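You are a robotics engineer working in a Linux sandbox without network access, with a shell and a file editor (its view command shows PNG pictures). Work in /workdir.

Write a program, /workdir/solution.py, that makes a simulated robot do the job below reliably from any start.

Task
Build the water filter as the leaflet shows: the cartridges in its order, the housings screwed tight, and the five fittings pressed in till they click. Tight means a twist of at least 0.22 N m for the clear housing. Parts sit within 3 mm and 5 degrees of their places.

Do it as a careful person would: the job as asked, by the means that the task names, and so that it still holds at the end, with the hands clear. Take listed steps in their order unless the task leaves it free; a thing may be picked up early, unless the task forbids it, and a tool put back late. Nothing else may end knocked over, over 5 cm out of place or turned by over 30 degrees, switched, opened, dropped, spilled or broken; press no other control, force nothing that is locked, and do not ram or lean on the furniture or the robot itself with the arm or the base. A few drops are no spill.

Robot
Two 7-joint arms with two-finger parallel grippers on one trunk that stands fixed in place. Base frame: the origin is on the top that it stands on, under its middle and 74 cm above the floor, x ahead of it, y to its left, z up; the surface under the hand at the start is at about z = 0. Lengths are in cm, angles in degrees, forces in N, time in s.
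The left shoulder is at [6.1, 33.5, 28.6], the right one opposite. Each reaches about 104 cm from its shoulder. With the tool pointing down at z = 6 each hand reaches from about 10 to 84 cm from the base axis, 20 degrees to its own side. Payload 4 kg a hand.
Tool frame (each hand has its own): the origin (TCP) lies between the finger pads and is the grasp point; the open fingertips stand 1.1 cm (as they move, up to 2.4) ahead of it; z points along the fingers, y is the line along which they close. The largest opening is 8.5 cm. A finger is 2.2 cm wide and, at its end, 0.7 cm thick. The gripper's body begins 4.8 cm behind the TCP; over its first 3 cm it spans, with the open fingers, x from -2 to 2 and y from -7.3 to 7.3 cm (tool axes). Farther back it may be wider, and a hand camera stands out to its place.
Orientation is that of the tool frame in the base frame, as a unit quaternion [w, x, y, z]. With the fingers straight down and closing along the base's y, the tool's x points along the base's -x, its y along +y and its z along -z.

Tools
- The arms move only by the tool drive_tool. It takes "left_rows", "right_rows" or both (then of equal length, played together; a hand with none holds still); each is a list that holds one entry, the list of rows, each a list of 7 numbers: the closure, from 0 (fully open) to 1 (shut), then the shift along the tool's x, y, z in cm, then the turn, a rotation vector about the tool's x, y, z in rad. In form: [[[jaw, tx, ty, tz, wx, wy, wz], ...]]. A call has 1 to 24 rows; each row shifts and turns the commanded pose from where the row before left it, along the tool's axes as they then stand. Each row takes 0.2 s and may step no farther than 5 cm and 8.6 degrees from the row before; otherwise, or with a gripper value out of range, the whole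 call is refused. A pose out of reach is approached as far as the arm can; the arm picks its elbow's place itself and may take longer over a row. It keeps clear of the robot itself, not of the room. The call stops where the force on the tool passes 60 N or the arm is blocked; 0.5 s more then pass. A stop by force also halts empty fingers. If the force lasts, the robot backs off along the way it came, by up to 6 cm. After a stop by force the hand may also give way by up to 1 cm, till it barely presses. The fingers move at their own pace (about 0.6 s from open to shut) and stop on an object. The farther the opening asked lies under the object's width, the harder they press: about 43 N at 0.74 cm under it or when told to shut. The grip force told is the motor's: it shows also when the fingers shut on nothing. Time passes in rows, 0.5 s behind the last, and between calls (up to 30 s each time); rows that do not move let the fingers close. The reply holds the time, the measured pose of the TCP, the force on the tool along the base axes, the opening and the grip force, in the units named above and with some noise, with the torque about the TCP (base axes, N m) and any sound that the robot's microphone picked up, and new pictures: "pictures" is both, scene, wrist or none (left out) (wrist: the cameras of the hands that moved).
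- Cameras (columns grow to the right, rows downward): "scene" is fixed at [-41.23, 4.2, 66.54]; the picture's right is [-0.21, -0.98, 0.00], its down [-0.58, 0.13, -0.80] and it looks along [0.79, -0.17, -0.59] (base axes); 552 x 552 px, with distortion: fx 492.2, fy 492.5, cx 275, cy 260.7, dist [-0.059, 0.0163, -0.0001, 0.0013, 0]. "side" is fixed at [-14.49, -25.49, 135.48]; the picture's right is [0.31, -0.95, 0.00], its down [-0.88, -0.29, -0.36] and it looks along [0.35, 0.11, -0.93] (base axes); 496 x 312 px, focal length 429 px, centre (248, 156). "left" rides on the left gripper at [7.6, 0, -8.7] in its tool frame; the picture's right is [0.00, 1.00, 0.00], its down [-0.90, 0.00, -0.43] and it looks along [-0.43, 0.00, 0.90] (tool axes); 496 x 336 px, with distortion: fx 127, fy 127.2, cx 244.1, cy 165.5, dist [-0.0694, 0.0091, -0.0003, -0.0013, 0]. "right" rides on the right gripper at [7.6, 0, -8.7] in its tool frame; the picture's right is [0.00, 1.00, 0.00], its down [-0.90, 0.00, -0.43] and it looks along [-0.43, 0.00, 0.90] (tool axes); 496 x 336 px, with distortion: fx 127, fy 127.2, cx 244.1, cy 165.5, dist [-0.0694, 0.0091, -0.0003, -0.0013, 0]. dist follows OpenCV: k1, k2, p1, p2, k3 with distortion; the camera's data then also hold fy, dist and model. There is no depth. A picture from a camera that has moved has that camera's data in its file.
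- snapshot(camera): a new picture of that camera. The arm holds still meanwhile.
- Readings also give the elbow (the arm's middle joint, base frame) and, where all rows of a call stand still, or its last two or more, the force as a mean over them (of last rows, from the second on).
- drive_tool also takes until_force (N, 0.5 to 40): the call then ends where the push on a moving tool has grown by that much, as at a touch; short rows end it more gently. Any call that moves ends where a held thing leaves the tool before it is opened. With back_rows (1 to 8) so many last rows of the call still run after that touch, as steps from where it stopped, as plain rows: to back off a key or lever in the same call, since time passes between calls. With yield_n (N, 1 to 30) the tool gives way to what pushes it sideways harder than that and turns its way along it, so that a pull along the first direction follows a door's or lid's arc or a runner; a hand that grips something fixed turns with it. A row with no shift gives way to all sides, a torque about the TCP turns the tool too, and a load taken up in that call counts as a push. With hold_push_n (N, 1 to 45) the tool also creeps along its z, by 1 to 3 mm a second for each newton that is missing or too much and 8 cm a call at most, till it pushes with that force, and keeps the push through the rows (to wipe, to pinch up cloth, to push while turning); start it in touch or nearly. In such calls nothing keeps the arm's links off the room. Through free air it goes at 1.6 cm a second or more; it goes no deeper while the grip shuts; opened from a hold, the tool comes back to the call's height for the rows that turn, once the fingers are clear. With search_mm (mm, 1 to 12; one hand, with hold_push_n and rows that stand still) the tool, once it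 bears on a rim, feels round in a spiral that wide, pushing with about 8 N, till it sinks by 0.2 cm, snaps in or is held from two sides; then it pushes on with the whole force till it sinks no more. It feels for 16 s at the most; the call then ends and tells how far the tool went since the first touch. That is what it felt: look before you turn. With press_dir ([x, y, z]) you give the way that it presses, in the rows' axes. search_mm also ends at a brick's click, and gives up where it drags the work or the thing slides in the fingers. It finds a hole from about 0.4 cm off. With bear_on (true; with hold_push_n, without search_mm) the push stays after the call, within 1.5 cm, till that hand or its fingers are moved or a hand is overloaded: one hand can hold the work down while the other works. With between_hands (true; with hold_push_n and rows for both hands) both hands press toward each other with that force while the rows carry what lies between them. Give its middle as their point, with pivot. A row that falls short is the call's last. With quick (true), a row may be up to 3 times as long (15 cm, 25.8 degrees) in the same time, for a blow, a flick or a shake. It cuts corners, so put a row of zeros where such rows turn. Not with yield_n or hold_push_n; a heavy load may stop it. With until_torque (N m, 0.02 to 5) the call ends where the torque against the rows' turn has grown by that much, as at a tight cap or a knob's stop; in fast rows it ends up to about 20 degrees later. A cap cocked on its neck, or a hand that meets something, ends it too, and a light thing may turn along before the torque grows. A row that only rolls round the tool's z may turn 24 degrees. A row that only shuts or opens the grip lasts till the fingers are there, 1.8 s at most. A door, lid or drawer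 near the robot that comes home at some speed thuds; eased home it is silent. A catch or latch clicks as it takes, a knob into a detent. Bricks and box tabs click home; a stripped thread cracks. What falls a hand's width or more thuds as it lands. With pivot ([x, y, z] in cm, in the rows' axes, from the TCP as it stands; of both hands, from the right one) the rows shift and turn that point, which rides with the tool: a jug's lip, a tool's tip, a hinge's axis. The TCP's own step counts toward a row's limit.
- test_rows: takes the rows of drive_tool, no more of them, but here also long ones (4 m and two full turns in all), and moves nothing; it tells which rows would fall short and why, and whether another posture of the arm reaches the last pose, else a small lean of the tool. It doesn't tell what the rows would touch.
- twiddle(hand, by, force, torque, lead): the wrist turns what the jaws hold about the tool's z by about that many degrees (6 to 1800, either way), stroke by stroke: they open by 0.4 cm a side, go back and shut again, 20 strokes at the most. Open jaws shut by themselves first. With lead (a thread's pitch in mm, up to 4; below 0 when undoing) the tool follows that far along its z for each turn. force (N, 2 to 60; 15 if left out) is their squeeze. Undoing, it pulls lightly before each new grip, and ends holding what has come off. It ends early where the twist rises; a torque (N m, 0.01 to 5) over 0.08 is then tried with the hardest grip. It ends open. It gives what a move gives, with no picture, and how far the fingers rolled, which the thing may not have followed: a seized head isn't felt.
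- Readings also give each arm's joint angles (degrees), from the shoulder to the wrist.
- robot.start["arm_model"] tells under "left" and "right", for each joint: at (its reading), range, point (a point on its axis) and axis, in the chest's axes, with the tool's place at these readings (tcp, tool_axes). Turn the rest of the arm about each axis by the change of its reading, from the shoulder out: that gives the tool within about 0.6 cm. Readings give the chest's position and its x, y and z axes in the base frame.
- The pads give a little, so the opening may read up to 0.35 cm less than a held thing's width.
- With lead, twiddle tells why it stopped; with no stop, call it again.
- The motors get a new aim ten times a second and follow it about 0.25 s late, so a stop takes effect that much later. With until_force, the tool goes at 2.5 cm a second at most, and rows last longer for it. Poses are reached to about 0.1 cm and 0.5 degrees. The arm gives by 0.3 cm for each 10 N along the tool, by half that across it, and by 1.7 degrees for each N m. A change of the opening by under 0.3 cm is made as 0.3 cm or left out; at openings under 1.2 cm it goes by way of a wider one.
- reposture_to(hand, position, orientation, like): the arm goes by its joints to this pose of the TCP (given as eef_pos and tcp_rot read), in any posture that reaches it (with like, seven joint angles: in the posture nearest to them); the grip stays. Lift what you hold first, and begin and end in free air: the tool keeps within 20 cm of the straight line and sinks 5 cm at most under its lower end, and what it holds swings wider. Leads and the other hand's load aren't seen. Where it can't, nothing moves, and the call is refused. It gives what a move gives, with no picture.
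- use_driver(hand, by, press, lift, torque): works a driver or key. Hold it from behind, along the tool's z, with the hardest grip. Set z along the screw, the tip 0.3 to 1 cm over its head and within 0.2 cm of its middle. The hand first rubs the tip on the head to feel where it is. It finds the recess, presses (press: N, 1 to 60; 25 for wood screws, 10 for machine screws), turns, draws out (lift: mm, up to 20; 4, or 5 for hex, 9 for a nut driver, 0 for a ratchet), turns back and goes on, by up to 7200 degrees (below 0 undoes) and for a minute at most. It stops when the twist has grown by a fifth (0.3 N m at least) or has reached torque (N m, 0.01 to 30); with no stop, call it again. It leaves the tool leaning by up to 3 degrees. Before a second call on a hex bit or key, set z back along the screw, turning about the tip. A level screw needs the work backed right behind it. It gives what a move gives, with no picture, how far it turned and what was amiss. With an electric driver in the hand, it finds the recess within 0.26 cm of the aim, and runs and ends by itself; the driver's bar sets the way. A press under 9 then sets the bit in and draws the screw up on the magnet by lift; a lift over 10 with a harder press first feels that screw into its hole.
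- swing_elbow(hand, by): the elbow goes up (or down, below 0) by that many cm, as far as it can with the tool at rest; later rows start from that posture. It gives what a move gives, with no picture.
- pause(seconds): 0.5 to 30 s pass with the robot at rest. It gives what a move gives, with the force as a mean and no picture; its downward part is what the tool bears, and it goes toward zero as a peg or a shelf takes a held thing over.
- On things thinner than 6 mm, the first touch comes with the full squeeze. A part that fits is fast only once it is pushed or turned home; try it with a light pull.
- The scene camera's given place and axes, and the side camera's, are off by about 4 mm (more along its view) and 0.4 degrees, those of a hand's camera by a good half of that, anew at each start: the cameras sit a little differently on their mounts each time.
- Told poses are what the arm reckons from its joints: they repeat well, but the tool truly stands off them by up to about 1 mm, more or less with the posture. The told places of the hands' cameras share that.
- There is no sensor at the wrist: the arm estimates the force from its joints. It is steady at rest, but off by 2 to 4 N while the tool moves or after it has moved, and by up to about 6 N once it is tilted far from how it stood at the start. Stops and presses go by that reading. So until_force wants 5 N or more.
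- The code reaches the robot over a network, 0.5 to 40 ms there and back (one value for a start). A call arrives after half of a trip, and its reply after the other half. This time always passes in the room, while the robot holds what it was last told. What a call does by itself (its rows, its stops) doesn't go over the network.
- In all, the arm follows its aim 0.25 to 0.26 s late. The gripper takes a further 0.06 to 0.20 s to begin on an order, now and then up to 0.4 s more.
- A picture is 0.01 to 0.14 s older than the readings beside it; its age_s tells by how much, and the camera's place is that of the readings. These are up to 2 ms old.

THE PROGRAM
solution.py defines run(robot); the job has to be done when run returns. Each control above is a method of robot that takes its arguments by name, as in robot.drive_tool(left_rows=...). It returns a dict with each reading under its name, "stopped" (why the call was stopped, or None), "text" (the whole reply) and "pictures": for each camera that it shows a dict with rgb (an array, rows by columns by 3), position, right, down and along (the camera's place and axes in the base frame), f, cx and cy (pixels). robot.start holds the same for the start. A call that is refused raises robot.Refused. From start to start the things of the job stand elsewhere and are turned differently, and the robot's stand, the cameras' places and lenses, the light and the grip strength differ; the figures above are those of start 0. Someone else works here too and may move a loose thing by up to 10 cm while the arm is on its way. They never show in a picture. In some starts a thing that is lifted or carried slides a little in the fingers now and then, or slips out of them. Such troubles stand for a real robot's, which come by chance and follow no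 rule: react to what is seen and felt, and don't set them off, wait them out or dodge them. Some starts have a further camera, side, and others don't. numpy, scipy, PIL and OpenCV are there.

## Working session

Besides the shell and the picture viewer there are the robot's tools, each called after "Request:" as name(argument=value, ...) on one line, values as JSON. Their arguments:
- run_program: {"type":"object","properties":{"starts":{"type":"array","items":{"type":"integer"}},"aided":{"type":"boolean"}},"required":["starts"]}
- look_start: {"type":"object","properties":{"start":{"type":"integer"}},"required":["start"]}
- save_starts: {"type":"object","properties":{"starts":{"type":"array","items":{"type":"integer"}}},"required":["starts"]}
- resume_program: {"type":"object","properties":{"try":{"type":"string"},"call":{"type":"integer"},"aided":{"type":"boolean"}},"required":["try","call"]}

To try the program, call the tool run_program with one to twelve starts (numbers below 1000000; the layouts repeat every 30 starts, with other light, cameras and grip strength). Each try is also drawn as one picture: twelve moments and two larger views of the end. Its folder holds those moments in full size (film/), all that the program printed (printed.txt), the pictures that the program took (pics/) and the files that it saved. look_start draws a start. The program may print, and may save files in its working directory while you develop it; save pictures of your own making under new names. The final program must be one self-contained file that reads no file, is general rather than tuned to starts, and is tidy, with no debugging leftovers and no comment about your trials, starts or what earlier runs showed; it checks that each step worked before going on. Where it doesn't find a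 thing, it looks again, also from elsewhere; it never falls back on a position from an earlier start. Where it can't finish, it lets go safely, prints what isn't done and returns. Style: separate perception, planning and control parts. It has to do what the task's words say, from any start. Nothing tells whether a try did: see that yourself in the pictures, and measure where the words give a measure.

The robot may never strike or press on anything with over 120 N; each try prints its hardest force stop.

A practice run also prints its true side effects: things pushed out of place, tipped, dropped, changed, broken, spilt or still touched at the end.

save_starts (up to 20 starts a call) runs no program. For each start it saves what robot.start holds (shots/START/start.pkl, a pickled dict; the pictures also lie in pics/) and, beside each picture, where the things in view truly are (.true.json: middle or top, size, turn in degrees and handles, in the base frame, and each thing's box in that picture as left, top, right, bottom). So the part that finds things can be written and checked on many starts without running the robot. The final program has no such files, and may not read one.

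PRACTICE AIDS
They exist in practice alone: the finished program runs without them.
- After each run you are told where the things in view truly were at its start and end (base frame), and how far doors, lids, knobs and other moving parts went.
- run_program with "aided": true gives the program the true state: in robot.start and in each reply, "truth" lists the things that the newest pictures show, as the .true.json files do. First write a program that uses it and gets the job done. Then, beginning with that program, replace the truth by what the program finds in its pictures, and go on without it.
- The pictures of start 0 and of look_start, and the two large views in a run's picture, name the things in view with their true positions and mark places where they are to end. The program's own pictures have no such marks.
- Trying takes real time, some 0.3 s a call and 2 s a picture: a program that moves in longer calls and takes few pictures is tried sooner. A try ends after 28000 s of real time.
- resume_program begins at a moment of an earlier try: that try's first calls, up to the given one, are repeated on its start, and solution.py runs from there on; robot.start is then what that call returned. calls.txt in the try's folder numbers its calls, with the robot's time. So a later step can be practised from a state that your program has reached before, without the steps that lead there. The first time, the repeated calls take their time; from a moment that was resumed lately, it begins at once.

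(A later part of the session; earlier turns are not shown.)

```bash
cd /workdir/dev; cat src/fg_grips.py src/g_rig.py src/h_pilot.py
```

```text
# ======================================================================================
# Planning: grips and moves
# ======================================================================================

MOST_TILT = 63 * DEG
LIFT, HOVER, SPREAD = 4.5, 2.0, 2.2


@dataclass
class Grips:
    """Tool poses in a part's frame and their costs, by grip and by azimuth round the part.

    For each grip also the width between the pads and the opening with which the fingers come and go.
    """
    tools: np.ndarray
    costs: np.ndarray
    widths: np.ndarray
    openings: np.ndarray

    def __getitem__(self, index):
        return Grips(*(values[index] for values in vars(self).values()))


@dataclass
class Stance:
    """A pose of a part, the height that fingertips must stay above, and how far it rises to be clear."""
    at: np.ndarray
    floor: float
    rise: float = LIFT
    tilt: float = MOST_TILT
    faces: int = 0


@dataclass
class Move:
    """Ways in which one hand can take a part, best first. Without a stop-over the part goes to its seat."""
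    hand: str
    tools: np.ndarray
    costs: np.ndarray
    widths: np.ndarray
    openings: np.ndarray
    stopover: Stance = None


def all_round(tips, pitches, costs, widths, openings, count=24):
    """Grips from the places of the fingertips and the tool's pitch against the part's axis."""
    rotation = about(EY, pitches) @ DOWN
    tools = pose(tips - tip_reach(widths)[:, None] * rotation[..., 2], rotation)
    tools = spun(np.arange(count) * 2 * np.pi / count) @ tools[:, None]
    return Grips(tools, np.tile(costs[:, None], count), widths, openings)


def on_edge(point, pitches):
    """Places of the fingertips' middle that put their lowest edge on a point."""
    return point + (PAD_HALF_WIDTH * np.sign(pitches))[:, None] * (about(EY, pitches) @ DOWN)[..., 0]


def fitting_round(kind, grips):
    """The grips, without those in which the hand would meet the part anywhere but with its pads."""
    part = [Drums(BULKS[kind], np.eye(4))]
    count = None if kind == "tap" else 1
    for width in np.unique(grips.widths):
        body = np.concatenate([finger_balls(width + 0.6)]
                              + [hand_balls(width + SPREAD) + [0, 0, -back, 0.15] for back in (0, 3)])
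        alike = np.flatnonzero(grips.widths == width)
        for batch in np.array_split(alike, len(alike) // 40 + 1):
            room = gaps(part, moved(grips.tools[batch, :count], body), 0.1, False).min(-1)
            grips.costs[batch] += np.where(room > 0, 0, np.inf)
    return grips[np.isfinite(grips.costs).any(1)]


@lru_cache(None)
def grips_of(kind):
    """All grips across a part's axis in which a stretch of one of its drums lies well on the pads."""
    if kind == "seal":
        pitches = np.arange(-3, 4) * 12 * DEG
        tips = on_edge(np.array([0, 2.75, 0.04]), pitches) - np.outer(np.sign(pitches), 0.5 * DOWN[0])
        return all_round(tips, pitches, 8 * np.abs(pitches), np.full(7, 0.65), np.full(7, SPREAD))
    shape = BULKS[kind]
    top = shape.hull[:, 2].max()
    pitches, heights, depths = grid(np.arange(-10, 11) * 15 * DEG, np.arange(0.1, top, max(0.12, top / 36)),
                                    (-0.3, -0.15, 0, 0.12, 0.25, 0.45, 0.7, 1.1, 1.8))
    rotation = about(EY, pitches) @ DOWN
    tips = heights[:, None] * EZ + depths[:, None] * rotation[..., 2]
    finger = apply(pose(tips, rotation), balls(np.linspace(-1.2, 1.2, 13), [0], np.arange(-4.1, 0.15, 0.2), 0)[:, :3])
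    half = np.sqrt(np.maximum(shape.girth(finger[..., 2]) ** 2 - finger[..., 0] ** 2, 0)).max(1)
    axis = np.arange(0.025, top, 0.05)
    x, _, z = np.moveaxis(apply(inverse(pose(tips, rotation)), np.outer(axis, EZ)), -1, 0)
    bite = np.minimum(PAD_HALF_WIDTH - np.abs(x), np.minimum(-z, z + PAD_LENGTH))
    contact = (bite > 0.05) & (shape.girth(axis) > np.maximum(half[:, None] - 0.01, 0))
    hold, bite = np.clip(0.05 * contact.sum(1), 0.01, 2.4), (bite * contact).max(1)
    lever = np.abs(contact @ axis / np.maximum(contact.sum(1), 1) - top / 2) * np.abs(np.sin(pitches))
    costs = 2.5 / hold + 3 * np.maximum(0.8 - bite, 0) + 0.4 * lever + 0.2 * depths
    widths = 2 * (shape.girth(axis) * contact).max(1)
    good = (hold > 0.45) & (bite > 0.25) & ((kind != "housing") | (widths < 4) | (np.abs(pitches) > 25 * DEG))
    grips = all_round(tips[good], pitches[good], costs[good], widths[good], widths[good] + SPREAD,
                      10 if kind == "knob" else 24)
    if kind == "knob":
        flat_or_corner = np.outer(grips.widths > 2.5, np.resize([1, -1], 10))
        grips.tools = grips.tools @ pose(0.15 * flat_or_corner[..., None] * EY)
    return fitting_round(kind, grips)


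@lru_cache(None)
def presses_of(kind):
    """Tool poses that put the fingertips where a part is pressed: on its top, its ring or its shoulder."""
    height, opening = {"seal": (0.5, 5.25), "tap": (3.6, 1.3)}.get(kind, (SHAPES[kind].hull[:, 2].max(), 0.0))
    pitches = np.array([-55, -45, -35, 35, 45, 55] if kind == "tap" else [-36, -24, -12, 0, 12, 24, 36]) * DEG
    openings = np.full(len(pitches), opening)
    grips = all_round(on_edge(height * EZ, pitches), pitches, 4 * np.abs(pitches), openings, openings)
    if kind == "tap":
        raised = moved(shifted(grips.tools, 0.4 * EZ), hand_balls(opening))
        grips.costs[gaps([Drums(SHAPES[kind], np.eye(4))], raised, 0.5, False).min(-1) < 0.2] = np.inf
    return grips


def way_out(tools, widths):
    """The tool drawn back along its fingers till they are clear of the part."""
    return tools @ pose(np.multiply.outer(-4.0 - widths / 2, EZ))


def rough_costs(grips, stance):
    """What each grip costs on a part in this stance, as far as its tilt and its fingertips' height tell."""
    tools = stance.at @ grips.tools
    x, y, z, height = np.moveaxis(tools[..., 2, :], -1, 0)
    tilt = np.arccos(np.clip(-z, -1, 1))
    spare = (height + z * tip_reach(grips.widths)[:, None] - PAD_HALF_WIDTH * np.abs(x)
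             - (grips.openings[:, None] / 2 + 0.7) * np.abs(y) - stance.floor)
    costs = grips.costs / 2 + 2.5 * tilt ** 2 + 10 * np.abs(y) + 4 * np.maximum(0.25 - spare, 0)
    return np.where((tilt < stance.tilt) & (spare > 0), costs, np.inf)


def stance_costs(arm, solids, grips, stance):
    """What each grip costs an arm on a part in this stance; infinite where the hand can't come, stand and go."""
    costs = rough_costs(grips, stance)
    tools = stance.at @ grips.tools
    stops = np.stack([tools, shifted(tools, stance.rise * EZ), way_out(tools, grips.widths[:, None])], 2)
    own = solids + [Balls(arm.column, 0.5)]
    fingers = len(finger_balls(0))
    for opening in np.unique(grips.openings):
        live = np.isfinite(costs) & (grips.openings == opening)[:, None]
        body = moved(stops[live], hand_balls(opening))
        near = gaps(own, body[..., :fingers, :], 1.0, False).min((1, 2), initial=1)
        far = gaps(own, body[..., fingers:, :], 2.0).min((1, 2), initial=2)
        costs[live] += np.where((near > 0.05) & (far > 0.5), 2 * (1 - near) + 1.5 * (2 - far), np.inf)
    live = np.isfinite(costs)
    costs[live] += reach_cost(arm, solids, stops[live]).max(1, initial=0)
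    return costs


def facing_cost(faces, angle):
    miss = np.abs(wrap(faces * angle)) / max(faces, 1)
    return 5 * (miss > 2 * DEG) + 3 * miss


def shortlist(grips, source, target):
    """For each pitch, width and azimuth the best grip and one elsewhere on the part, each also with less spread."""
    rough = rough_costs(grips, source) + rough_costs(grips, target).min(1, keepdims=True)
    family = np.unique(np.c_[grips.tools[:, 0, :3, 2], grips.widths].round(2), axis=0, return_inverse=True)[1].ravel()
    places, chosen = grips.tools[:, 0, :3, 3], set()
    for kin in (np.flatnonzero(family == f) for f in range(family.max() + 1)):
        costs = rough[kin]
        for _ in range(2):
            best = costs.argmin(0)
            chosen |= set(kin[best[np.isfinite(costs.min(0))]])
            costs = np.where(cdist(places[kin], places[kin[best]]) > 0.8, costs, np.inf)
    grips = grips[np.tile(np.array(sorted(chosen), int), 2)]
    grips.openings[len(chosen):] -= 1.3
    grips.costs[len(chosen):] += 2.5
    return grips


def best_move(arms, solids, grips, source, target):
    """The cheapest way to take a part from one stance to another in one grip, or None."""
    grips, best = shortlist(grips, source, target), None
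    count = grips.costs.shape[1]
    turns = facing_cost(target.faces, np.subtract.outer(np.arange(count), np.arange(count)) * 2 * np.pi / count)
    for hand, arm in arms.items():
        near = solids + [Balls(a.column, 0.5) for a in arms.values() if a is not arm]
        costs = stance_costs(arm, near, grips, source)
        live = np.isfinite(costs).any(1)
        costs[live] += (stance_costs(arm, near, grips[live], target)[:, None] + turns).min(2, initial=np.inf)
        g, a = np.unravel_index(np.argsort(costs, None)[:min(20, np.isfinite(costs).sum())], costs.shape)
        if len(g) and (best is None or costs[g[0], a[0]] < best.costs[0]):
            best = Move(hand, grips.tools[g, a], costs[g, a], grips.widths[g], grips.openings[g])
    return best


def free_spots(world, solids, shoulders, near, size, count):
    """Places on the bench with room round them, at a good distance from these shoulders."""
    cells = box_points(BENCH_LOW + 8, BENCH_HIGH - 8, 2.5)
    points = apply(world.room, np.c_[cells, np.zeros(len(cells))])
    room = np.min([gaps(solids, np.c_[points + z * EZ, np.zeros(len(points))], 16, False) for z in (1, 8)], 0) - size / 2
    costs = 0.7 * np.maximum(9 - room, 0) + 0.02 * norm(points - near) + np.where(room > 2.5, 0, np.inf)
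    costs += sum(0.4 * np.maximum(np.abs(norm((points - s)[:, :2]) - 45) - 8, 0) for s in shoulders)
    spots = []
    while len(spots) < count and np.isfinite(costs.min()):
        spots.append(points[costs.argmin()])
        costs[norm(points - spots[-1]) < 9] = np.inf
    return spots


def stopovers(world, solids, shoulders, thing):
    """Stances on the bench that are no farther from upright than the part is now."""
    stands = thing.kind in (*STANDING, "housing")
    rests = [UPRIGHT, LYING] if stands else [RESTS["tap"][0] if thing.kind == "tap" else LYING]
    size = np.ptp(thing.shape.hull, axis=0)
    for rest in rests:
        for spot in free_spots(world, solids, shoulders, thing.centre, size[0] if rest == UPRIGHT else size[2], 4):
            for yaw in [0] if rest == UPRIGHT else np.arange(4) * np.pi / 2 + heading(thing.at[:3, 2]):
                at = pose(spot + 0.3 * (size[2] < 5 and not stands) * EZ, about(EZ, yaw))
                yield Stance(at @ rest_pose(thing.kind, rest), floor_for(thing.kind, 0.0))


def floor_for(kind, level):
    return level if kind == "seal" else level + 0.1


def stance_of(world, thing):
    """How a part stands now, with the rims and ports that it may be standing among."""
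    low = apply(thing.at, thing.shape.hull)[:, 2].min()
    over_plate = Block(world.manifold, PLATE_LOW, PLATE_HIGH + 20 * EZ).distance(thing.centre) < 0
    if over_plate and lean(thing.at) < 20 * DEG:
        fitting = FITS[thing.kind]
        return Stance(thing.at, max(floor_for(thing.kind, low), fitting.fingers), max(LIFT, fitting.entry + HOVER - low))
    return Stance(thing.at, floor_for(thing.kind, low))


def seat_stance(world, seat):
    fitting = FITS[seat.kind]
    return Stance(world.pose_of(seat, fitting.release), fitting.fingers, fitting.entry + HOVER - fitting.release,
                  DEG if seat.kind == "housing" else MOST_TILT, FACES.get(seat.kind, 0))


def plan_move(arms, world, thing, seat, direct_only=False):
    """A move to the seat, or else to a place on the bench from which the seat can be reached."""
    solids, grips = world.solids(without=[thing]), grips_of(thing.kind)
    source, target = stance_of(world, thing), seat_stance(world, seat)
    direct = best_move(arms, solids, grips, source, target)
    if direct or direct_only:
        return direct
    shoulders = [min((arm.shoulder for arm in arms.values()), key=lambda s: abs(norm((s - point)[:2]) - 42))
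                 for point in (thing.centre, target.at[:3, 3])]
    offers = []
    for stopover in stopovers(world, solids + [Balls(arm.column) for arm in arms.values()], shoulders, thing):
        first = best_move(arms, solids, grips, source, stopover)
        if first:
            second = best_move(arms, solids, grips, stopover, target)
            offers.append((first.costs[0] + (second.costs[0] if second else 99), replace(first, stopover=stopover)))
            if sum(cost < 99 for cost, _ in offers) > (0 if lean(stopover.at) < DEG else 3):
                break
    return min(offers, key=lambda offer: offer[0])[1] if offers else None
# ======================================================================================
# Control: the robot
# ======================================================================================

class Trouble(Exception):
    """A step that didn't go as planned."""


class NoWay(Trouble):
    """There is no free path or no room for a hand."""


class Rig:
    """The robot's controls, in terms of poses, and its newest readings."""

    def __init__(self, robot):
        self.robot, self.state = robot, dict(robot.start)
        self.arms = {h: Arm(robot.start["arm_model"][h], np.array(robot.start["chest position"])) for h in HANDS}
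        self.asked = {h: FULL_OPENING for h in HANDS}
        self.mounts = {h: np.eye(4) for h in HANDS}
        self.clicks = 0
        self.bench = np.c_[box_points((0, -50), (56, 50), 2.0), np.zeros(28 * 50)]

    def call(self, control, **arguments):
        try:
            reply = getattr(self.robot, control)(**arguments)
        except self.robot.Refused as refusal:
            raise Trouble(f"{control} was refused: {refusal}")
        self.state.update(reply)
        self.clicks += any(line.startswith("heard") and ("snap" in line or "click" in line)
                           for line in reply.get("text", "").splitlines())
        return reply

    def tool(self, hand):
        w, *xyz = self.state[f"{hand}_tcp_rot"]
        return pose(self.state[f"{hand}_eef_pos"], Rotation.from_quat([*xyz, w]).as_matrix())

    def joints(self, hand):
        return np.radians(self.state[f"{hand}_joint angles"])

    def opening(self, hand):
        return min(self.state[f"{hand}_gripper_width"], FULL_OPENING)

    def force(self, hand):
        return np.array(self.state[f"{hand}_force"])

    def twist(self, hand):
        return self.state[f"{hand}_wrist_torque"][2]

    def body(self, hand):
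        return np.concatenate([self.arms[hand].link_balls(self.joints(hand)),
                               moved(self.tool(hand), hand_balls(self.opening(hand)))])

    def view(self, camera, picture=None, load=None):
        picture = picture or self.call("snapshot", camera=camera)["pictures"][camera]
        blockers = [MAST_FOOT, MAST_POLE]
        for hand in HANDS:
            body = self.body(hand)
            blockers += [self.arms[hand].column, body[:-len(CAMERA_BODY)] if hand == camera else body]
        if load is not None:
            eye = np.r_[picture["position"], 0]
            blockers.append(eye + (load - eye) * (1 + 1.5 * load[:, 3] / norm((load - eye)[:, :3]))[:, None])
        view = View(picture, np.concatenate(blockers), self.bench, camera)
        view.frame = view.told @ self.mounts.get(camera, np.eye(4))
        return view

    def drive(self, hand, poses, opening=None, **options):
        """Plays a chain of poses that begins at the tool's, one row for each step. Gives the last reply."""
        if opening is not None:
            self.asked[hand] = float(np.clip(opening, 0, FULL_OPENING))
        steps = inverse(poses[:-1]) @ poses[1:]
        rows = np.c_[np.full(len(steps), 1 - self.asked[hand] / FULL_OPENING), steps[:, :3, 3],
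                     to_rotvec(steps[:, :3, :3])]
        for part in np.array_split(rows, -(-len(rows) // 24)):
            reply = self.call("drive_tool", **{f"{hand}_rows": [part.tolist()]}, **options)
            if reply["stopped"]:
                break
        return reply

    def line(self, hand, goal, opening=None, step=ROW_STEP, **options):
        return self.drive(hand, resample([self.tool(hand), goal], step), opening, **options)

    def stand(self, hand, rows=1, opening=None, **options):
        return self.drive(hand, np.tile(np.eye(4), (rows + 1, 1, 1)), opening, **options)

    def grip(self, hand, opening):
        self.stand(hand, opening=opening)
        return self.opening(hand)

    def shift(self, hand, by, **options):
        return self.line(hand, shifted(self.tool(hand), by), **options)

    def tip_height(self, hand):
        fingers = moved(self.tool(hand), finger_balls(self.opening(hand)))
        return (fingers[:, 2] - fingers[:, 3]).min()

    def miss(self, hand, goal):
        """How far the tool stands from a pose; a degree counts as a fifth of a cm."""
        return rows_needed(np.array([self.tool(hand), goal]), 1.0, 5 * DEG)[0]
def other(hand):
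    return HANDS[1 - HANDS.index(hand)]


class Pilot:
    """Moves the hands through free room and takes pictures."""

    def __init__(self, rig, world):
        self.rig, self.world = rig, world
        self.held = {hand: None for hand in HANDS}
        self.in_hand = {hand: np.eye(4) for hand in HANDS}

    def solids(self, hand=None):
        """What a hand has to keep clear of, the other arm's column included but not its links."""
        columns = [Balls(self.rig.arms[h].column, 0.5) for h in HANDS if h != hand]
        unknown = [] if self.world.surveyed or hand is None else [Block(np.eye(4), (-200, -200, 0), (200, 200, 11.5))]
        return self.world.solids(without=self.held.values()) + columns + unknown

    def surroundings(self, hand):
        body = self.rig.body(other(hand))
        links = len(Arm.LINKS)
        return self.solids(hand) + [Balls(body[1:links], 1.5), Balls(body[links:], 1.5)]

    def moving_body(self, hand, opening=None):
        """The hand and its load, in the tool's frame."""
        body = hand_balls(max(self.rig.opening(hand), opening or 0))
        if self.held[hand] is None:
            return body
        skin = apply(self.in_hand[hand], self.held[hand].shape.hull[::2])
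        return np.concatenate([body, np.c_[skin, np.zeros(len(skin))]])

    def plan(self, hand, goals, costs, tails=None, opening=None):
        rig = self.rig
        return find_path(rig.arms[hand], self.surroundings(hand), rig.joints(hand), rig.tool(hand),
                         self.moving_body(hand, opening), goals, costs, tails)

    def follow(self, hand, path, opening=None):
        reply = self.rig.drive(hand, path.poses, opening)
        if reply["stopped"]:
            raise Trouble(f"the {hand} arm was stopped on its way: {reply['stopped']}")

    def go(self, hand, goals, costs, tails=None, opening=None):
        """Takes the hand to the best of the goals and tells which that is."""
        arm = self.rig.arms[hand]
        wanted = arm.link_balls(arm.solve(goals[:3], np.zeros(len(goals[:3]))))[:, 2:]
        self.make_room(other(hand), np.concatenate([*wanted, *moved(goals[:3], PALM)]), 5.0)
        remedies = [self.raise_elbow, self.clear_other, self.go_aside, self.reposture, self.go_aside]
        for _ in range(len(remedies) + 2):
            path = self.plan(hand, goals, costs, tails, opening)
            if path is not None:
                self.follow(hand, path, opening)
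                if self.rig.miss(hand, goals[path.goal]) < 0.8:
                    return path.goal
            elif remedies:
                remedies.pop(0)(hand, goals[0])
        raise NoWay(f"the {hand} hand finds no way")

    def make_room(self, hand, wanted, enough):
        """Moves an idle arm away from the balls that the other one is going to fill."""
        arm, reach = self.rig.arms[hand], 22.0
        claim = [Balls(wanted)]
        now = gaps(claim, self.rig.body(hand)[2:], reach, bench=False).min()
        if now < enough:
            tools = resting_poses(arm)
            bodies = arm.body(arm.solve(tools, np.zeros(len(tools))), FULL_OPENING)[:, 2:]
            room = gaps(claim, bodies, reach, bench=False).min(1)
            self.go_best(hand, tools, np.where(room > now + 1, 0.8 * (reach - room), np.inf))

    def go_best(self, hand, tools, costs):
        order, costs = pick_goals(self.rig.arms[hand], self.surroundings(hand), self.rig.tool(hand),
                                  self.moving_body(hand), tools, costs)
        path = self.plan(hand, tools[order], costs) if len(order) else None
        if path is not None:
            self.follow(hand, path)

    def clear_other(self, hand, goal):
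        arm = self.rig.arms[hand]
        way = np.linspace(self.rig.body(hand), arm.body(arm.solve(goal, np.zeros(())), FULL_OPENING), 4)
        self.make_room(other(hand), np.concatenate(way[:, 2:]), 20.0)

    def go_aside(self, hand, goal):
        tools = resting_poses(self.rig.arms[hand])
        away = norm(tools[:, :3, 3] - self.rig.tool(hand)[:3, 3]) > 10
        self.go_best(hand, tools, np.where(away, 0.1 * norm(tools[:, :3, 3] - goal[:3, 3]), np.inf))

    def raise_elbow(self, hand, goal=None):
        arm, q = self.rig.arms[hand], self.rig.joints(hand)
        swept = arm.solve(np.tile(self.rig.tool(hand), (8, 1, 1)), np.linspace(arm.swivel(q), 0, 8))
        room = link_gap(arm, self.surroundings(hand), swept)
        rise = np.diff(arm.link_balls(swept[[0, -1]])[:, 5, 2])[0]
        if rise > 0.5 and room.min() > min(1.0, room[0] - 0.1):
            self.rig.call("swing_elbow", hand=hand, by=float(rise))

    def reposture(self, hand, goal):
        """Unwinds the arm's joints in free air, at a high pose."""
        rig, arm = self.rig, self.rig.arms[hand]
        tools = resting_poses(arm)
        fresh = arm.solve(tools, np.zeros(len(tools)))
        costs = np.abs(fresh - rig.joints(hand)).max(1) + strain(arm, fresh) + 2 * np.abs(fresh[:, 6] - arm.solve(goal, np.zeros(()))[6])
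        solids, body = self.surroundings(hand), self.moving_body(hand)
        for i in np.argsort(costs)[:30]:
            swept = np.linspace(rig.joints(hand), fresh[i], 30)
            room = np.minimum(link_gap(arm, solids, swept), gaps(solids, moved(arm.forward(swept), body)).min(1))
            if room.min() > 2:
                x, y, z, w = Rotation.from_matrix(tools[i, :3, :3]).as_quat()
                rig.call("reposture_to", hand=hand, position=tools[i, :3, 3].tolist(), orientation=[w, x, y, z],
                         like=np.degrees(fresh[i]).tolist())
                return

    def look(self, target, distance, hands=HANDS, earlier=(), yaw=None, opening=None):
        """Brings a hand's camera to a point and takes a picture."""
        tools, costs = looking_poses(self.solids(), target, distance, earlier, yaw)
        offers = []
        for hand in hands:
            order, each = pick_goals(self.rig.arms[hand], self.solids(hand), self.rig.tool(hand),
                                     self.moving_body(hand, opening), tools, costs)
            if len(order):
                trip = 0.03 * norm(self.rig.tool(hand)[:3, 3] - target)
                offers.append((each.min() + trip, hand, tools[order], each))
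        if not offers:
            raise NoWay("no camera can be brought there")
        _, hand, goals, each = min(offers, key=lambda offer: offer[0])
        self.go(hand, goals, each, opening=opening)
        return self.view(hand)

    def view(self, hand):
        thing = self.held[hand]
        load = None if thing is None else moved(self.held_pose(hand), BULKS[thing.kind].balls())
        return self.rig.view(hand, load=load)

    def held_pose(self, hand):
        return self.rig.tool(hand) @ self.in_hand[hand]
```

```bash
cd /workdir/dev; cat src/i_scout.py src/k_run.py
```

```text
class Scout:
    """Finds and measures things, taking the cameras to where they are needed."""

    SURVEY_SPOTS = ((44, 20), (44, -15), (15, -20), (12, 20), (-14, -20), (-16, 20), (-43, -15), (-43, 20))

    def __init__(self, rig, pilot, world):
        self.rig, self.pilot, self.world = rig, pilot, world

    def glance(self, target, distance, hands=HANDS, **wishes):
        """One view in a list, or none if no camera gets there."""
        try:
            return [self.pilot.look(target, distance, hands, **wishes)]
        except NoWay:
            return []

    def pair(self, target, distance, hands=HANDS):
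        """Views of a point from two sides."""
        views = [self.pilot.look(target, distance, hands)]
        return views + self.glance(target, distance, hands, earlier=[views[0].eye])

    def calibrate_cameras(self):
        """Shows the manifold to each hand's camera from four sides, which tells how that sits on its mount."""
        rig, world, views = self.rig, self.world, []
        spots = box_points(BENCH_LOW, BENCH_HIGH - [0, 20], 2.5)
        rig.bench = apply(world.room, np.c_[spots, np.zeros(len(spots))])
        line = apply(world.manifold, np.linspace((-13, -1, 3.5), (13, -1, 3.5), 14))
        for hand in HANDS:
            target = line[np.abs(norm((line - rig.arms[hand].shoulder)[:, :2]) - 44).argmin()]
            yaws = yaw_and_tilt(rig.tool(hand))[0] + np.copysign(np.arange(4) * np.pi / 2, rig.joints(hand)[6])
            for yaw in yaws:
                views += self.glance(target, 22, (hand,), yaw=yaw)
        self.track_manifold(views[-2:])
        at = fit(MANIFOLD, world.manifold, views, [1, 1, 0, 0, 0, 0.05], reaches=(6, 4))[0]
        world.manifold = calibrate(MANIFOLD, at, views, rig.mounts)
        return views

    def survey(self, views=()):
        """Looks over the whole bench for the leaflet, the racks and the parts that aren't known."""
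        world, views = self.world, list(views)
        for spot in self.SURVEY_SPOTS:
            views += self.glance(apply(world.room, (*spot, 0.0)), 28)
        if not world.surveyed:
            world.leaflet = find_leaflet(views, world.leaflet)
        self.take_stock(views, world.surveyed)
        world.surveyed = True

    def look_around(self, centre, radius=13.0):
        """Takes stock again where something has been moved or has fallen."""
        self.take_stock(self.pair(centre * [1, 1, 0] + 2 * EZ, 24), True, centre, radius)

    def take_stock(self, views, anywhere, centre=None, radius=None):
        """Brings the world up to date from the views. While parts are missing it adds views of doubtful spots."""
        world, visited = self.world, []
        if world.surveyed:
            self.track_manifold(views)
        plan = world.plan_of(views, centre, radius)
        for name, at in find_racks(plan, world.open_bench(plan)).items():
            if centre is None or norm(at[:2, 3] - centre[:2]) < radius:
                world.racks[name] = at
        for thing in world.loose():
            near = best_views(views, thing.centre, 3)
            if near and near[0].scale(thing.centre) > 3.5 and settle(thing.kind, thing.at, near)[1] < 0.6 * SURE:
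                world.things.remove(thing)
        for _ in range(8 if centre is None else 2):
            doubtful = world.take_stock(plan)
            doubtful = world.take_stock(plan, True) if anywhere else doubtful
            if not any(map(world.missing, KIT)):
                break
            coverage = cv2.blur(plan.coverage(), (7, 7))
            poor = plan.peaks(np.where(world.in_reach(plan, self.rig.arms), 1 / (1 + coverage), 0), 9, 12, 0)
            targets = [thing.centre for thing in doubtful[:3]] + [plan.points[cell].astype(float) for cell in poor]
            for target in targets:
                if all(norm(target - earlier) > 4 for earlier in visited):
                    visited.append(target)
                    views = views + self.glance(target, 20)
                    break
            plan = world.plan_of(views, centre, radius)

    def read_leaflet(self):
        """The order of the cartridges from the gauge's end."""
        target, readings, eyes = apply(self.world.leaflet @ LEAFLET_LEAN, CARTRIDGE_DRAWINGS[1]), [], []
        for distance in (18, 18, 24, 14):
            for view in self.glance(target, distance, earlier=eyes[-1:]):
                eyes.append(view.eye)
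                readings.append(read_cartridges(view, self.world.leaflet))
                if readings[-1][1] > 0.25:
                    return readings[-1][0]
        order, clearness = max(readings, key=lambda reading: reading[1], default=(None, 0))
        if clearness < 0.1:
            raise Trouble("the leaflet can't be read")
        return order

    def track_manifold(self, views):
        """Follows the manifold, which stands loose. Tells how far it has gone."""
        world, shape = self.world, self.world.assembly()
        at, support = fit(shape, world.manifold, views, [0.5, 0.5, 0, 0, 0, 0.02], reaches=(5, 3, 1.5))
        LOG(f"    manifold support {support:.2f} moved {apply(inverse(world.manifold), at[:3, 3])[:2]} {np.degrees(heading((inverse(world.manifold) @ at)[:3, 0])):.2f}")  #DBG
        if support < 0.18:
            guess = find_manifold(views + [self.rig.view("scene")])[0]
            found, better = fit(shape, guess, views, [1, 1, 0, 0, 0, 0.05], reaches=(7, 4, 3, 1.5))
            at = found if better > 1.5 * support + 0.05 else at if support > 0.1 else world.manifold
        gone = norm(apply(at, shape.a) - apply(world.manifold, shape.a)).max()
        world.move_manifold(at)
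        return gone

    def mouth(self, seat, views):
        """The point, at the bench's level, over which a part has to be lowered to meet its seat."""
        world, shape = self.world, FITS[seat.kind].mouth
        at = world.pose_of(seat, 0.0)
        if shape is TUBE_END:
            tube = min((t for t in world.things if t.built and t.kind == "tube"), key=lambda t: norm(t.centre - at[:3, 3]))
            at[:2, 3] = apply(tube.at, (0, 0, TUBE_TOP - PLATE_TOP))[:2]
        if shape is not None:
            found, support = fit(shape, at, views, [0.4, 0.4, 0, 0, 0, 0], reaches=(4, 2.5, 1.5))
            LOG(f"    mouth support {support:.2f} off axis {apply(inverse(world.pose_of(seat, 0.0)), found[:3, 3])[:2]} singles", *[(lambda f: f"{(f[0] - found)[:2, 3]}{f[1]:.2f}")(fit(shape, found, [v], [0.4, 0.4, 0, 0, 0, 0], reaches=(2, 1.5))) for v in views])  #DBG
            if support < 0.12:
                raise Trouble("its seat can't be made out")
            at = found
        return at[:3, 3]

    def locate(self, thing, views):
        """Measures a part that should be about where it was. If it isn't, it is looked for and the step ends."""
        world, kind = self.world, thing.kind
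        plan = world.plan_of(views, thing.centre, 3.0)
        near = norm((plan.points - thing.centre)[..., :2]) < 3.0
        floors = [(z, cells & near, rests) for z, cells, rests in world.floors(plan, kind, [thing])]
        at, score = settle(kind, thing.at, views)
        score, at = max([(1.1 * score, at)] + search(kind, plan, floors, 2), key=lambda find: find[0])
        if len(views) > 1 and abs(np.sin(2 * lean(at))) > 0.1:
            at = fit(thing.shape, at, views, [0.3, 0.3, 0.2, 0.08, 0.08, 0.08], reaches=(3, 2, 1.5))[0]
        newest = settle(kind, at, views[-1:], (1.5,), 0.0)[1]
        LOG(f"    locate {kind} score {score:.2f} newest {newest:.2f} lean {np.degrees(lean(at)):.0f} at {apply(at, thing.shape.middle)} moved {apply(at, thing.shape.middle) - thing.centre}")  #DBG
        if min(score, 1.3 * newest) < SURE:
            world.things.remove(thing)
            self.look_around(thing.centre)
            raise Trouble("the part is no longer where it was")
        thing.at = facing(kind, at, views)
def first_look(rig):
    """The manifold's pose, from the pictures of the start or else from new ones with the hands raised."""
    views = [rig.view(camera, picture) for camera, picture in rig.robot.start["pictures"].items()]
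    for _ in range(3):
        at, score = find_manifold(views)
        LOG(f"manifold score {score:.2f}")  #DBG
        if score > 0.35:
            return at
        for hand in HANDS:
            rig.line(hand, turned(shifted(rig.tool(hand), 5 * EZ), about(EZ, -0.8), rig.tool(hand)[:3, 3]))
        views = [rig.view(camera) for camera in rig.robot.start["pictures"]]
    raise Trouble("the manifold can't be found")


def run(robot):
    rig, seats, builder = Rig(robot), [], None
    try:
        world = World(first_look(rig))
        pilot = Pilot(rig, world)
        scout = Scout(rig, pilot, world)
        builder = Builder(rig, pilot, scout, world)
        scout.survey(scout.calibrate_cameras())
        seats = seats_in_order(scout.read_leaflet())
        for seat in seats:
            builder.install(seat)
    except Trouble as trouble:
        print(f"Stopped: {trouble}.")
    undone = [seat.name for seat in seats if not seat.done] if seats else ["the whole filter"]
    print(f"Not done: {', '.join(undone)}." if undone else "The filter is built.")
```

```bash
cd /workdir/dev; cat src/j_builder.py
```

```text
class Builder:
    """Takes the parts to their seats, makes them fast and checks them."""

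    ROUNDS = 12
    TOUCH, MOST_PUSH, TIGHT = 7.0, 52.0, 0.34

    def __init__(self, rig, pilot, scout, world):
        self.rig, self.pilot, self.scout, self.world = rig, pilot, scout, world
        self.current, self.widths, self.clicks_before = None, {}, 0

    def install(self, seat):
        """Works on one seat till its part is fast. After a mishap it clears up and goes on from what it finds."""
        for _ in range(self.ROUNDS):
            try:
                if seat.thing is None:
                    self.bring(seat)
                if seat.thing is not None:
                    self.fasten(seat)
                    seat.done = True
                    return
            except Trouble as trouble:
                print(f"{seat.name}: {trouble}")
                self.clear_up()
        raise Trouble(f"{seat.name} could not be put in")

    def clear_up(self):
        """Frees the hands: what they still hold is put down on the bench, and what they lost is looked for."""
        for hand in HANDS:
            thing = self.pilot.held[hand]
            try:
                if thing is not None and self.holding(hand):
                    self.rig.shift(hand, stance_of(self.world, replace(thing, at=self.pilot.held_pose(hand))).rise * EZ)
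                    self.put_aside(hand)
            except Trouble as trouble:
                print(f"putting the {thing.kind} aside: {trouble}")
            if self.pilot.held[hand] is not None and not self.holding(hand):
                self.pilot.held[hand] = None
                self.world.things.remove(thing)
                self.rig.shift(hand, 5 * EZ)
                self.scout.look_around(self.rig.tool(hand)[:3, 3], 16.0)

    def holding(self, hand):
        return abs(self.rig.opening(hand) - self.widths[hand]) < min(0.5, 0.6 * self.widths[hand])

    # ---- taking a part

    def choose(self, seat):
        """The loose part that is easiest to bring to the seat; one that is already under way comes first."""
        world = self.world
        if not world.loose(seat.kind):
            self.scout.survey()
        things = [self.current] if self.current in world.loose(seat.kind) else world.loose(seat.kind)
        for direct_only in (True, False):
            offers = [(plan_move(self.rig.arms, world, thing, seat, direct_only), thing) for thing in things]
            offers = [offer for offer in offers if offer[0]]
            if offers:
                move, self.current = min(offers, key=lambda offer: offer[0].costs[0])
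                return self.current, move
        self.current = None
        for thing in things:
            self.scout.locate(thing, self.scout.pair(thing.centre, 18))
        raise Trouble("no grip is free" if things else "it can't be found")

    def bring(self, seat):
        """Takes a part to its seat, or to a stop-over on the way there."""
        if not any(self.pilot.held.values()):
            thing, move = self.choose(seat)
            move = self.take(thing, seat, move)
            if move.stopover:
                return self.put_down(move.hand, [move.stopover])
        self.insert(max(HANDS, key=lambda hand: self.pilot.held[hand] is not None), seat)

    def take(self, thing, seat, move):
        """Measures a part from close by and grips it. Gives the move as it stands after these looks."""
        rig, pilot = self.rig, self.pilot
        eye = apply(way_out(thing.at @ move.tools[0], move.widths[0]), CAMERA_AT)
        views = self.scout.glance(thing.centre, 16, (move.hand,), earlier=[eye], opening=move.openings[0])
        if views:
            self.scout.locate(thing, views)
        for _ in range(3):
            move, planned = plan_move(rig.arms, self.world, thing, seat), thing.at
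            if move is None:
                raise Trouble("no grip is free")
            tools = planned @ move.tools
            tails = np.stack([tools, shifted(tools, stance_of(self.world, thing).rise * EZ)], 1)
            k = self.come_before(move.hand, tools, move.costs, move.widths, move.openings, tails)
            views = views[-2:] + [pilot.view(move.hand)]
            self.scout.locate(thing, views)
            spin = heading((inverse(thing.at) @ planned)[:3, 0]) * (thing.kind not in FACES or lean(planned) > 10 * DEG)
            thing.at = thing.at @ spun(spin * (thing.kind != "tap"))
            if norm(apply(thing.at, thing.shape.hull) - apply(planned, thing.shape.hull)).max() < 0.5:
                LOG(f"    take {thing.kind} {move.hand} cost {move.costs[k]:.1f} pitch {np.degrees(np.arccos(-move.tools[k][2, 2])):.0f} width {move.widths[k]} open {move.openings[k]:.1f} via {move.stopover and move.stopover.at[:3, 3]}")  #DBG
                self.close_in(move.hand, thing.at @ move.tools[k])
                self.grasp(move.hand, thing, move.tools[k], move.widths[k])
                self.lift(move.hand, stance_of(self.world, thing).rise)
                return move
        raise Trouble("the part's place stays unsure")

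    def come_before(self, hand, tools, costs, widths, openings, tails):
        """Brings the open hand before the best of these tool poses and tells which that is."""
        k = self.pilot.go(hand, way_out(tools, widths), costs, tails, openings[0])
        if abs(self.rig.opening(hand) - openings[k]) > 0.15:
            self.rig.grip(hand, openings[k])
        return k

    def close_in(self, hand, goal):
        """Moves along the fingers to the goal; backs out if they meet something on the way."""
        rig, start = self.rig, self.rig.tool(hand)
        depth = (goal - start)[:3, 3] @ goal[:3, 2]
        rig.line(hand, goal @ pose((0.3 - depth) * EZ))
        for short, step in ((1.2, 0.5), (0.0, 0.25)):
            if rig.line(hand, goal @ pose(-short * EZ), step=step, until_force=self.TOUCH + 1)["stopped"]:
                break
        if norm((rig.tool(hand) - goal)[:3, 3]) > 0.3:
            rig.line(hand, start)
            raise Trouble("the fingers met something")

    def grasp(self, hand, thing, grip, width):
        """Closes the fingers. The pads set the part square between them; the rest is as it was measured."""
        rig = self.rig
        self.widths[hand] = width
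        rig.grip(hand, 0.0)
        LOG(f"    grasp width {rig.opening(hand):.2f} of {width:.2f} error {(inverse(thing.at @ grip) @ rig.tool(hand))[:3, 3]} force {rig.force(hand)} grip {rig.state[hand + '_grip_force']}")  #DBG
        if not self.holding(hand):
            self.let_go(hand, width)
            raise Trouble("the grip missed")
        offset = inverse(rig.tool(hand)) @ thing.at @ grip
        squared = pose(offset[:3, 3] * [1, 0, 1], about(EY, to_rotvec(offset[:3, :3])[1]))
        self.pilot.held[hand], self.pilot.in_hand[hand] = thing, squared @ inverse(grip)
        thing.built = False

    def lift(self, hand, height):
        reply = self.rig.shift(hand, height * EZ, step=1.2)
        if reply["stopped"] or not self.holding(hand):
            raise Trouble("the part slipped as it was lifted")

    def let_go(self, hand, width, opening=None):
        """Opens the fingers and draws them back. What they held stays where it is."""
        rig, thing = self.rig, self.pilot.held[hand]
        if thing is not None:
            thing.at, self.pilot.held[hand] = self.pilot.held_pose(hand), None
        rig.grip(hand, opening or width + 1.0)
        rig.line(hand, way_out(rig.tool(hand), width), step=1.5)

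    # ---- setting a part down

    def carry(self, hand, stance):
        """Takes the held part to just over a stance, turned about its axis as suits the arm."""
        rig, width = self.rig, self.widths[hand]
        spins = np.arange(30) * 12 * DEG
        tools = np.tile(spun(spins) @ inverse(self.pilot.in_hand[hand]), (2, 1, 1, 1))
        grips = Grips(tools, np.outer([0, 5], np.ones(30)), np.full(2, width), width + np.array([1.6, 0.8]))
        solids = self.pilot.solids(hand)
        for raised in (0, 0.15, 0.3):
            costs = stance_costs(rig.arms[hand], solids, grips, replace(stance, at=shifted(stance.at, raised * EZ), tilt=np.pi))
            if np.isfinite(costs).any():
                break
        costs = costs + facing_cost(stance.faces, spins)
        order = np.argsort(costs.min(0))[:min(16, np.isfinite(costs.min(0)).sum())]
        if not len(order):
            raise NoWay("the hand has no room there")
        tools = stance.at @ tools[0, order]
        k = self.pilot.go(hand, shifted(tools, stance.rise * EZ), costs.min(0)[order], tools[:, None])
        return grips.openings[costs[:, order[k]].argmin()]

    def sink(self, hand, height, floor, step=0.2, aside=np.zeros(3)):
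        """Lowers the held part's origin to a height, as far as the fingertips allow. Tells whether it touched."""
        drop = min(self.pilot.held_pose(hand)[2, 3] - height, self.rig.tip_height(hand) - floor)
        if drop < 0.03:
            return False
        stopped = self.rig.shift(hand, aside - drop * EZ, step=step, until_force=self.TOUCH)["stopped"]
        if not self.holding(hand):
            raise Trouble("the part slipped out")
        return bool(stopped)

    def put_down(self, hand, stances):
        """Sets the held part on the bench in the first of these stances that the arm can get to."""
        thing = self.pilot.held[hand]
        for stance in stances:
            try:
                opening = self.carry(hand, stance)
            except NoWay:
                continue
            self.check_grip(hand, self.pilot.view(hand))
            self.rig.line(hand, self.squared_up(hand, shifted(stance.at, 3.0 * EZ)))
            low = apply(stance.at, thing.shape.hull)[:, 2].min()
            if not self.sink(hand, stance.at[2, 3] + 0.6, stance.floor, 0.5):
                self.sink(hand, stance.at[2, 3] - low - 0.3, stance.floor)
            self.let_go(hand, self.widths[hand], opening)
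            thing.at = shifted(thing.at, -apply(thing.at, thing.shape.hull)[:, 2].min() * EZ)
            return
        raise NoWay("there is no place to put it down")

    def put_aside(self, hand):
        thing = replace(self.pilot.held[hand], at=self.pilot.held_pose(hand))
        self.put_down(hand, stopovers(self.world, self.pilot.solids(), [self.rig.arms[hand].shoulder], thing))

    def squared_up(self, hand, at):
        """The tool's pose that puts the held part's origin and axis on those of a pose, with the least turn."""
        now = self.pilot.held_pose(hand)
        return pose(at[:3, 3], swing(now[:3, 2], at[:3, 2]) @ now[:3, :3]) @ inverse(self.pilot.in_hand[hand])

    def check_grip(self, hand, view):
        """Finds in the hand's own picture whether the part has slid or swung between the pads."""
        pilot, tool, shape = self.pilot, self.rig.tool(hand), self.pilot.held[hand].shape
        pads = apply(tool, (tip_reach(self.widths[hand]) - 0.6) * EZ)
        at = pilot.held_pose(hand)
        same, support = fit(shape, at, [view], [0, 0.2 * (pilot.held[hand].kind == "knob"), 0, 0, 0, 0], tool[:3, :3], pads, (2, 1.5))
        slid, better = fit(shape, same, [view], [0.15, 0, 0.6, 0, 0.15, 0], tool[:3, :3], pads, (7, 4, 2.5, 1.5))
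        change = inverse(tool @ pose(apply(inverse(tool), pads))) @ slid @ inverse(at) @ tool @ pose(apply(inverse(tool), pads))  #DBG
        LOG(f"    in hand {support:.2f} free {better:.2f} change {change[:3, 3]} pitch {np.degrees(to_rotvec(change[:3, :3])[1]):.1f} width {self.rig.opening(hand)}")  #DBG
        pilot.in_hand[hand] = inverse(tool) @ (slid if better > 1.35 * support + 0.05 else same)

    def insert(self, hand, seat):
        """Measures the seat, lines the held part up over it and lowers it in."""
        rig, pilot, scout, world = self.rig, self.pilot, self.scout, self.world
        thing, fitting = pilot.held[hand], FITS[seat.kind]
        self.clicks_before = rig.clicks
        for _ in range(3):
            views = scout.pair(world.pose_of(seat, fitting.entry)[:3, 3], 16, (hand,))
            self.check_grip(hand, views[-1])
            scout.track_manifold(views)
            opening = self.carry(hand, seat_stance(world, seat))
            views.append(pilot.view(hand))
            self.check_grip(hand, views[-1])
            if scout.track_manifold(views[-1:]) < 0.6:
                break
        scout.track_manifold(views)
        self.thread_on(hand, seat, scout.mouth(seat, views))
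        seat.thing, thing.built = thing, True
        if seat.kind != "housing":
            self.let_go(hand, self.widths[hand], opening)

    def thread_on(self, hand, seat, mouth):
        """Lowers the held part through its seat's mouth to where it is let go."""
        rig, fitting, foot = self.rig, FITS[seat.kind], lambda: self.pilot.held_pose(hand)[:3, 3]
        bottom = fitting.home + 0.3 if seat.kind in PORTS else fitting.release - 0.3
        rig.line(hand, self.squared_up(hand, pose(mouth + (fitting.entry + 1.4) * EZ)))
        for height in (fitting.entry + 0.9, fitting.entry + 0.4):
            self.sink(hand, height, fitting.fingers, 0.5, (mouth - foot()) * [1, 1, 0])
        LOG(f"    lined up {(foot() - mouth)} lean {np.degrees(lean(self.pilot.held_pose(hand))):.1f}")  #DBG
        touched = self.sink(hand, max(fitting.entry - 0.8, bottom), fitting.fingers, 0.15, (mouth - foot()) * [1, 1, 0])
        LOG(f"    entered {touched} {(foot() - mouth)} force {rig.force(hand)}")  #DBG
        if touched and foot()[2] > max(fitting.entry - 0.45, fitting.release + 0.2):
            self.feel_for_mouth(hand, seat)
        elif seat.kind not in PORTS:
            aside = (self.world.pose_of(seat, 0.0)[:3, 3] - mouth) * (fitting.mouth is TUBE_END)
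            self.sink(hand, fitting.release + 0.6, fitting.fingers, 0.45, aside)
        self.sink(hand, bottom, fitting.fingers)
        LOG(f"    down {foot() - self.world.pose_of(seat, 0.0)[:3, 3]} force {rig.force(hand)} tips {rig.tip_height(hand):.2f}")  #DBG
        if foot()[2] > fitting.release + 0.35:
            raise Trouble("it doesn't go down onto its seat")

    def feel_for_mouth(self, hand, seat):
        """The part bears on a rim: it feels round for the way in."""
        rig, fitting = self.rig, FITS[seat.kind]
        if fitting.mouth is TUBE_END:
            raise Trouble("it bears on the tube's end")
        rig.stand(hand, 3, hold_push_n=10, search_mm=4, press_dir=(-rig.tool(hand)[2, :3]).tolist())

    # ---- making a part fast

    def fasten(self, seat):
        if seat.kind == "housing":
            self.screw(seat)
        if seat.kind in FACES:
            self.face(seat)
        if seat.kind in PORTS:
            self.press(seat)
            if self.rig.clicks == self.clicks_before:
                self.inspect(seat)
                raise Trouble("no click was heard")
        if seat.kind == "seal":
            self.press(seat, across=self.press(seat))
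        self.inspect(seat)

    def inspect(self, seat, views=None):
        """Checks in pictures that the part is on its seat. If it isn't, it counts as loose again."""
        world, thing, home = self.world, seat.thing, FITS[seat.kind].home
        views = views or [self.pilot.look(world.pose_of(seat, home)[:3, 3] + thing.shape.middle, 17)]
        sway = 0.05 * (seat.kind in ("tube", "tap"))
        for _ in range(2):
            self.scout.track_manifold(views)
            axis = world.pose_of(seat, home)[:3, 3]
            at = pose(axis, about(EZ, heading(thing.at[:3, 0])))
            slack = [0.02 if sway else 0.3] * 2 + [0, sway, sway, 0.2 * (seat.kind == "tap")]
            at, support = fit(thing.shape, at, views, slack, pivot=axis)
            score = support * np.sqrt(likeness(thing.shape, at, views))
            LOG(f"    inspect {seat.kind} score {score:.2f} off {at[:3, 3] - axis} lean {np.degrees(lean(at)):.1f}")  #DBG
            if score > 0.7 * SURE and norm(at[:3, 3] - axis) < 0.4:
                thing.at = at
                return
            views = views[-1:] + self.scout.glance(thing.centre, 17, earlier=[views[-1].eye])
        seat.thing, thing.built = None, False
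        raise Trouble("it isn't on its seat")

    def reach_for(self, thing, grips, stances, extra=0.0):
        """Brings a hand round a part, or onto it, in a grip that suits all these stances of the part."""
        offers = []
        for hand in HANDS:
            solids = self.world.solids(without=[thing]) + [Balls(self.rig.arms[other(hand)].column, 0.5)]
            costs = extra + np.max([stance_costs(self.rig.arms[hand], solids, grips, stance) for stance in stances], 0)
            offers.append((costs.min(initial=np.inf) + 0.03 * norm(self.rig.tool(hand)[:3, 3] - thing.centre), hand, costs))
        least, hand, costs = min(offers, key=lambda offer: offer[0])
        if not np.isfinite(least):
            raise NoWay("no hand has room there")
        g, a = np.unravel_index(np.argsort(costs, None)[:min(20, np.isfinite(costs).sum())], costs.shape)
        tails = np.stack([stance.at @ grips.tools[g, a] for stance in stances], 1)
        k = self.come_before(hand, tails[:, 0], costs[g, a], grips.widths[g], grips.openings[g], tails)
        self.close_in(hand, tails[k, 0])
        return hand, grips.tools[g[k], a[k]], grips.widths[g[k]]

    def face(self, seat):
        """Turns a fitting that stands loose in its port till it faces as the leaflet shows."""
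        rig, world, thing, faces = self.rig, self.world, seat.thing, FACES[seat.kind]
        for _ in range(6):
            views = self.scout.pair(apply(thing.at, thing.shape.hull[:, 2].max() * EZ * (1 - 0.4 * (seat.kind == "tap"))), 14)
            self.inspect(seat, views)
            thing.at = facing(seat.kind, thing.at, views)
            angle = -wrap(faces * heading((inverse(world.manifold) @ thing.at)[:3, 0])) / faces
            LOG(f"    face {seat.kind} off by {np.degrees(angle):.1f}")  #DBG
            if abs(angle) < 2.5 * DEG or rig.clicks > self.clicks_before:
                return
            start = Stance(world.pose_of(seat, FITS[seat.kind].home + 0.15) @ spun(heading((inverse(world.manifold) @ thing.at)[:3, 0])),
                           FITS[seat.kind].fingers, 0.0)
            grips = shortlist(grips_of(seat.kind), start, start)
            for share in (1, 0.6, 0.35, 0.2):
                stances = [replace(start, at=start.at @ spun(a))
                           for a in np.linspace(0, share * angle, 2 + int(abs(share * angle) / (25 * DEG)))]
                try:
                    hand, grip, width = self.reach_for(thing, grips, stances)
                except NoWay:
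                    continue
                self.grasp(hand, replace(thing, at=start.at), grip, width)
                turn = start.at @ spun(np.linspace(0, share * angle, 12)) @ inverse(start.at)
                rig.drive(hand, resample(turn @ rig.tool(hand)))
                thing.at = self.pilot.held_pose(hand)
                self.let_go(hand, width)
                break

    def press(self, seat, across=None):
        """Pushes a part home with the fingertips, harder step by step till it clicks. Gives the fingers' line."""
        rig, thing, fitting = self.rig, seat.thing, FITS[seat.kind]
        grips = presses_of(seat.kind)
        spin = spun(heading((inverse(self.world.manifold) @ thing.at)[:3, 0]))
        above, home = (self.world.pose_of(seat, z) @ spin for z in (fitting.release + 0.6, fitting.home))
        extra = 0.0 if across is None else 12 * np.abs((home @ grips.tools)[..., :3, 1] @ across)
        low = home if seat.kind in PORTS else above
        hand, grip, width = self.reach_for(thing, grips, [Stance(above, 0.0, 0.0), Stance(shifted(low, 0.3 * EZ), 0.0, 0.0)], extra)
        start, goal, clicks = rig.tool(hand), home @ grip, rig.clicks
        rig.line(hand, shifted(goal, -0.4 * EZ), step=0.2, until_force=self.TOUCH)
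        idle = rig.force(hand)[2]
        for _ in range(12):
            push, short = rig.force(hand)[2] - idle, (rig.tool(hand) - goal)[2, 3]
            LOG(f"    press push {push:.0f} short {short:.2f} clicks {rig.clicks - clicks}")  #DBG
            settled = short < 0.25 and (push > 18 or seat.kind in PORTS)
            if push > self.MOST_PUSH - 3 or settled and (rig.clicks > clicks or across is not None):
                break
            down = min(11, self.MOST_PUSH - push) * -EZ
            along = rig.tool(hand)[:3, 2]
            if rig.shift(hand, 0.02 * (down + (down @ along) * along))["stopped"]:
                break
        rig.shift(hand, (0.04 * rig.force(hand)[2] + max((start - rig.tool(hand))[2, 3], 0.3)) * EZ)
        rig.line(hand, way_out(start, width), step=1.5)
        return start[:3, 1]

    def screw(self, seat):
        """Runs a housing down its thread, then tightens it while pushing down, so that the manifold stays put."""
        rig, thing, fitting = self.rig, seat.thing, FITS[seat.kind]
        hand = next((h for h in HANDS if self.pilot.held[h] is thing), None)
        if hand is None:
            stance = Stance(self.world.pose_of(seat, thing.at[2, 3]), fitting.fingers, 0.0, DEG)
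            hand, grip, width = self.reach_for(thing, shortlist(grips_of("housing"), stance, stance), [stance])
            self.grasp(hand, replace(thing, at=stance.at), grip, width)
        in_hand, width = self.pilot.in_hand[hand], self.widths[hand]
        thing.at, self.pilot.held[hand] = self.pilot.held_pose(hand), None
        for _ in range(3):
            reply = rig.call("twiddle", hand=hand, by=1200, force=25, torque=0.15, lead=3)
            thing.at = rig.tool(hand) @ in_hand
            LOG(f"    twiddled foot {thing.at[:3, 3] - self.world.pose_of(seat, 0)[:3, 3]}")  #DBG
            if "twist" in (reply["stopped"] or ""):
                break
        tight = self.tighten(hand, width)
        rig.line(hand, way_out(rig.tool(hand), width), step=1.5)
        if not tight or thing.at[2, 3] > fitting.home + 0.3:
            raise Trouble("it isn't tight" if not tight else "it is tight but not down")

    def tighten(self, hand, width):
        """Turns in small steps till the twist, as a mean of several readings, is well over what counts as tight."""
        rig = self.rig

        def roll(angle):
            count = int(abs(angle) / ROW_ROLL) + 1
            rig.drive(hand, spun(np.linspace(0, angle, count + 1)))

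        def twist(count):
            return np.mean([rig.stand(hand) and rig.twist(hand) for _ in range(count)])

        for _ in range(4):
            spare = rig.arms[hand].limits[6, 1] - rig.joints(hand)[6] * np.sign(rig.arms[hand].axes[6].sum())
            if spare < 80 * DEG:
                roll(spare - 100 * DEG)
            idle = twist(1)
            rig.grip(hand, 0.0)
            rig.shift(hand, -1.0 * EZ)
            firm = 0
            for _ in range(14):
                roll(4 * DEG)
                now = twist(3) - idle
                LOG(f"    twist {now:.2f} force {rig.force(hand)}")  #DBG
                firm = firm + 1 if now > 0.75 * self.TIGHT else 0
                if firm and (now > self.TIGHT and twist(5) - idle > self.TIGHT or firm > 3):
                    break
            rig.shift(hand, 1.0 * EZ, opening=width + 1.5)
            if firm:
                return True
        return False
```

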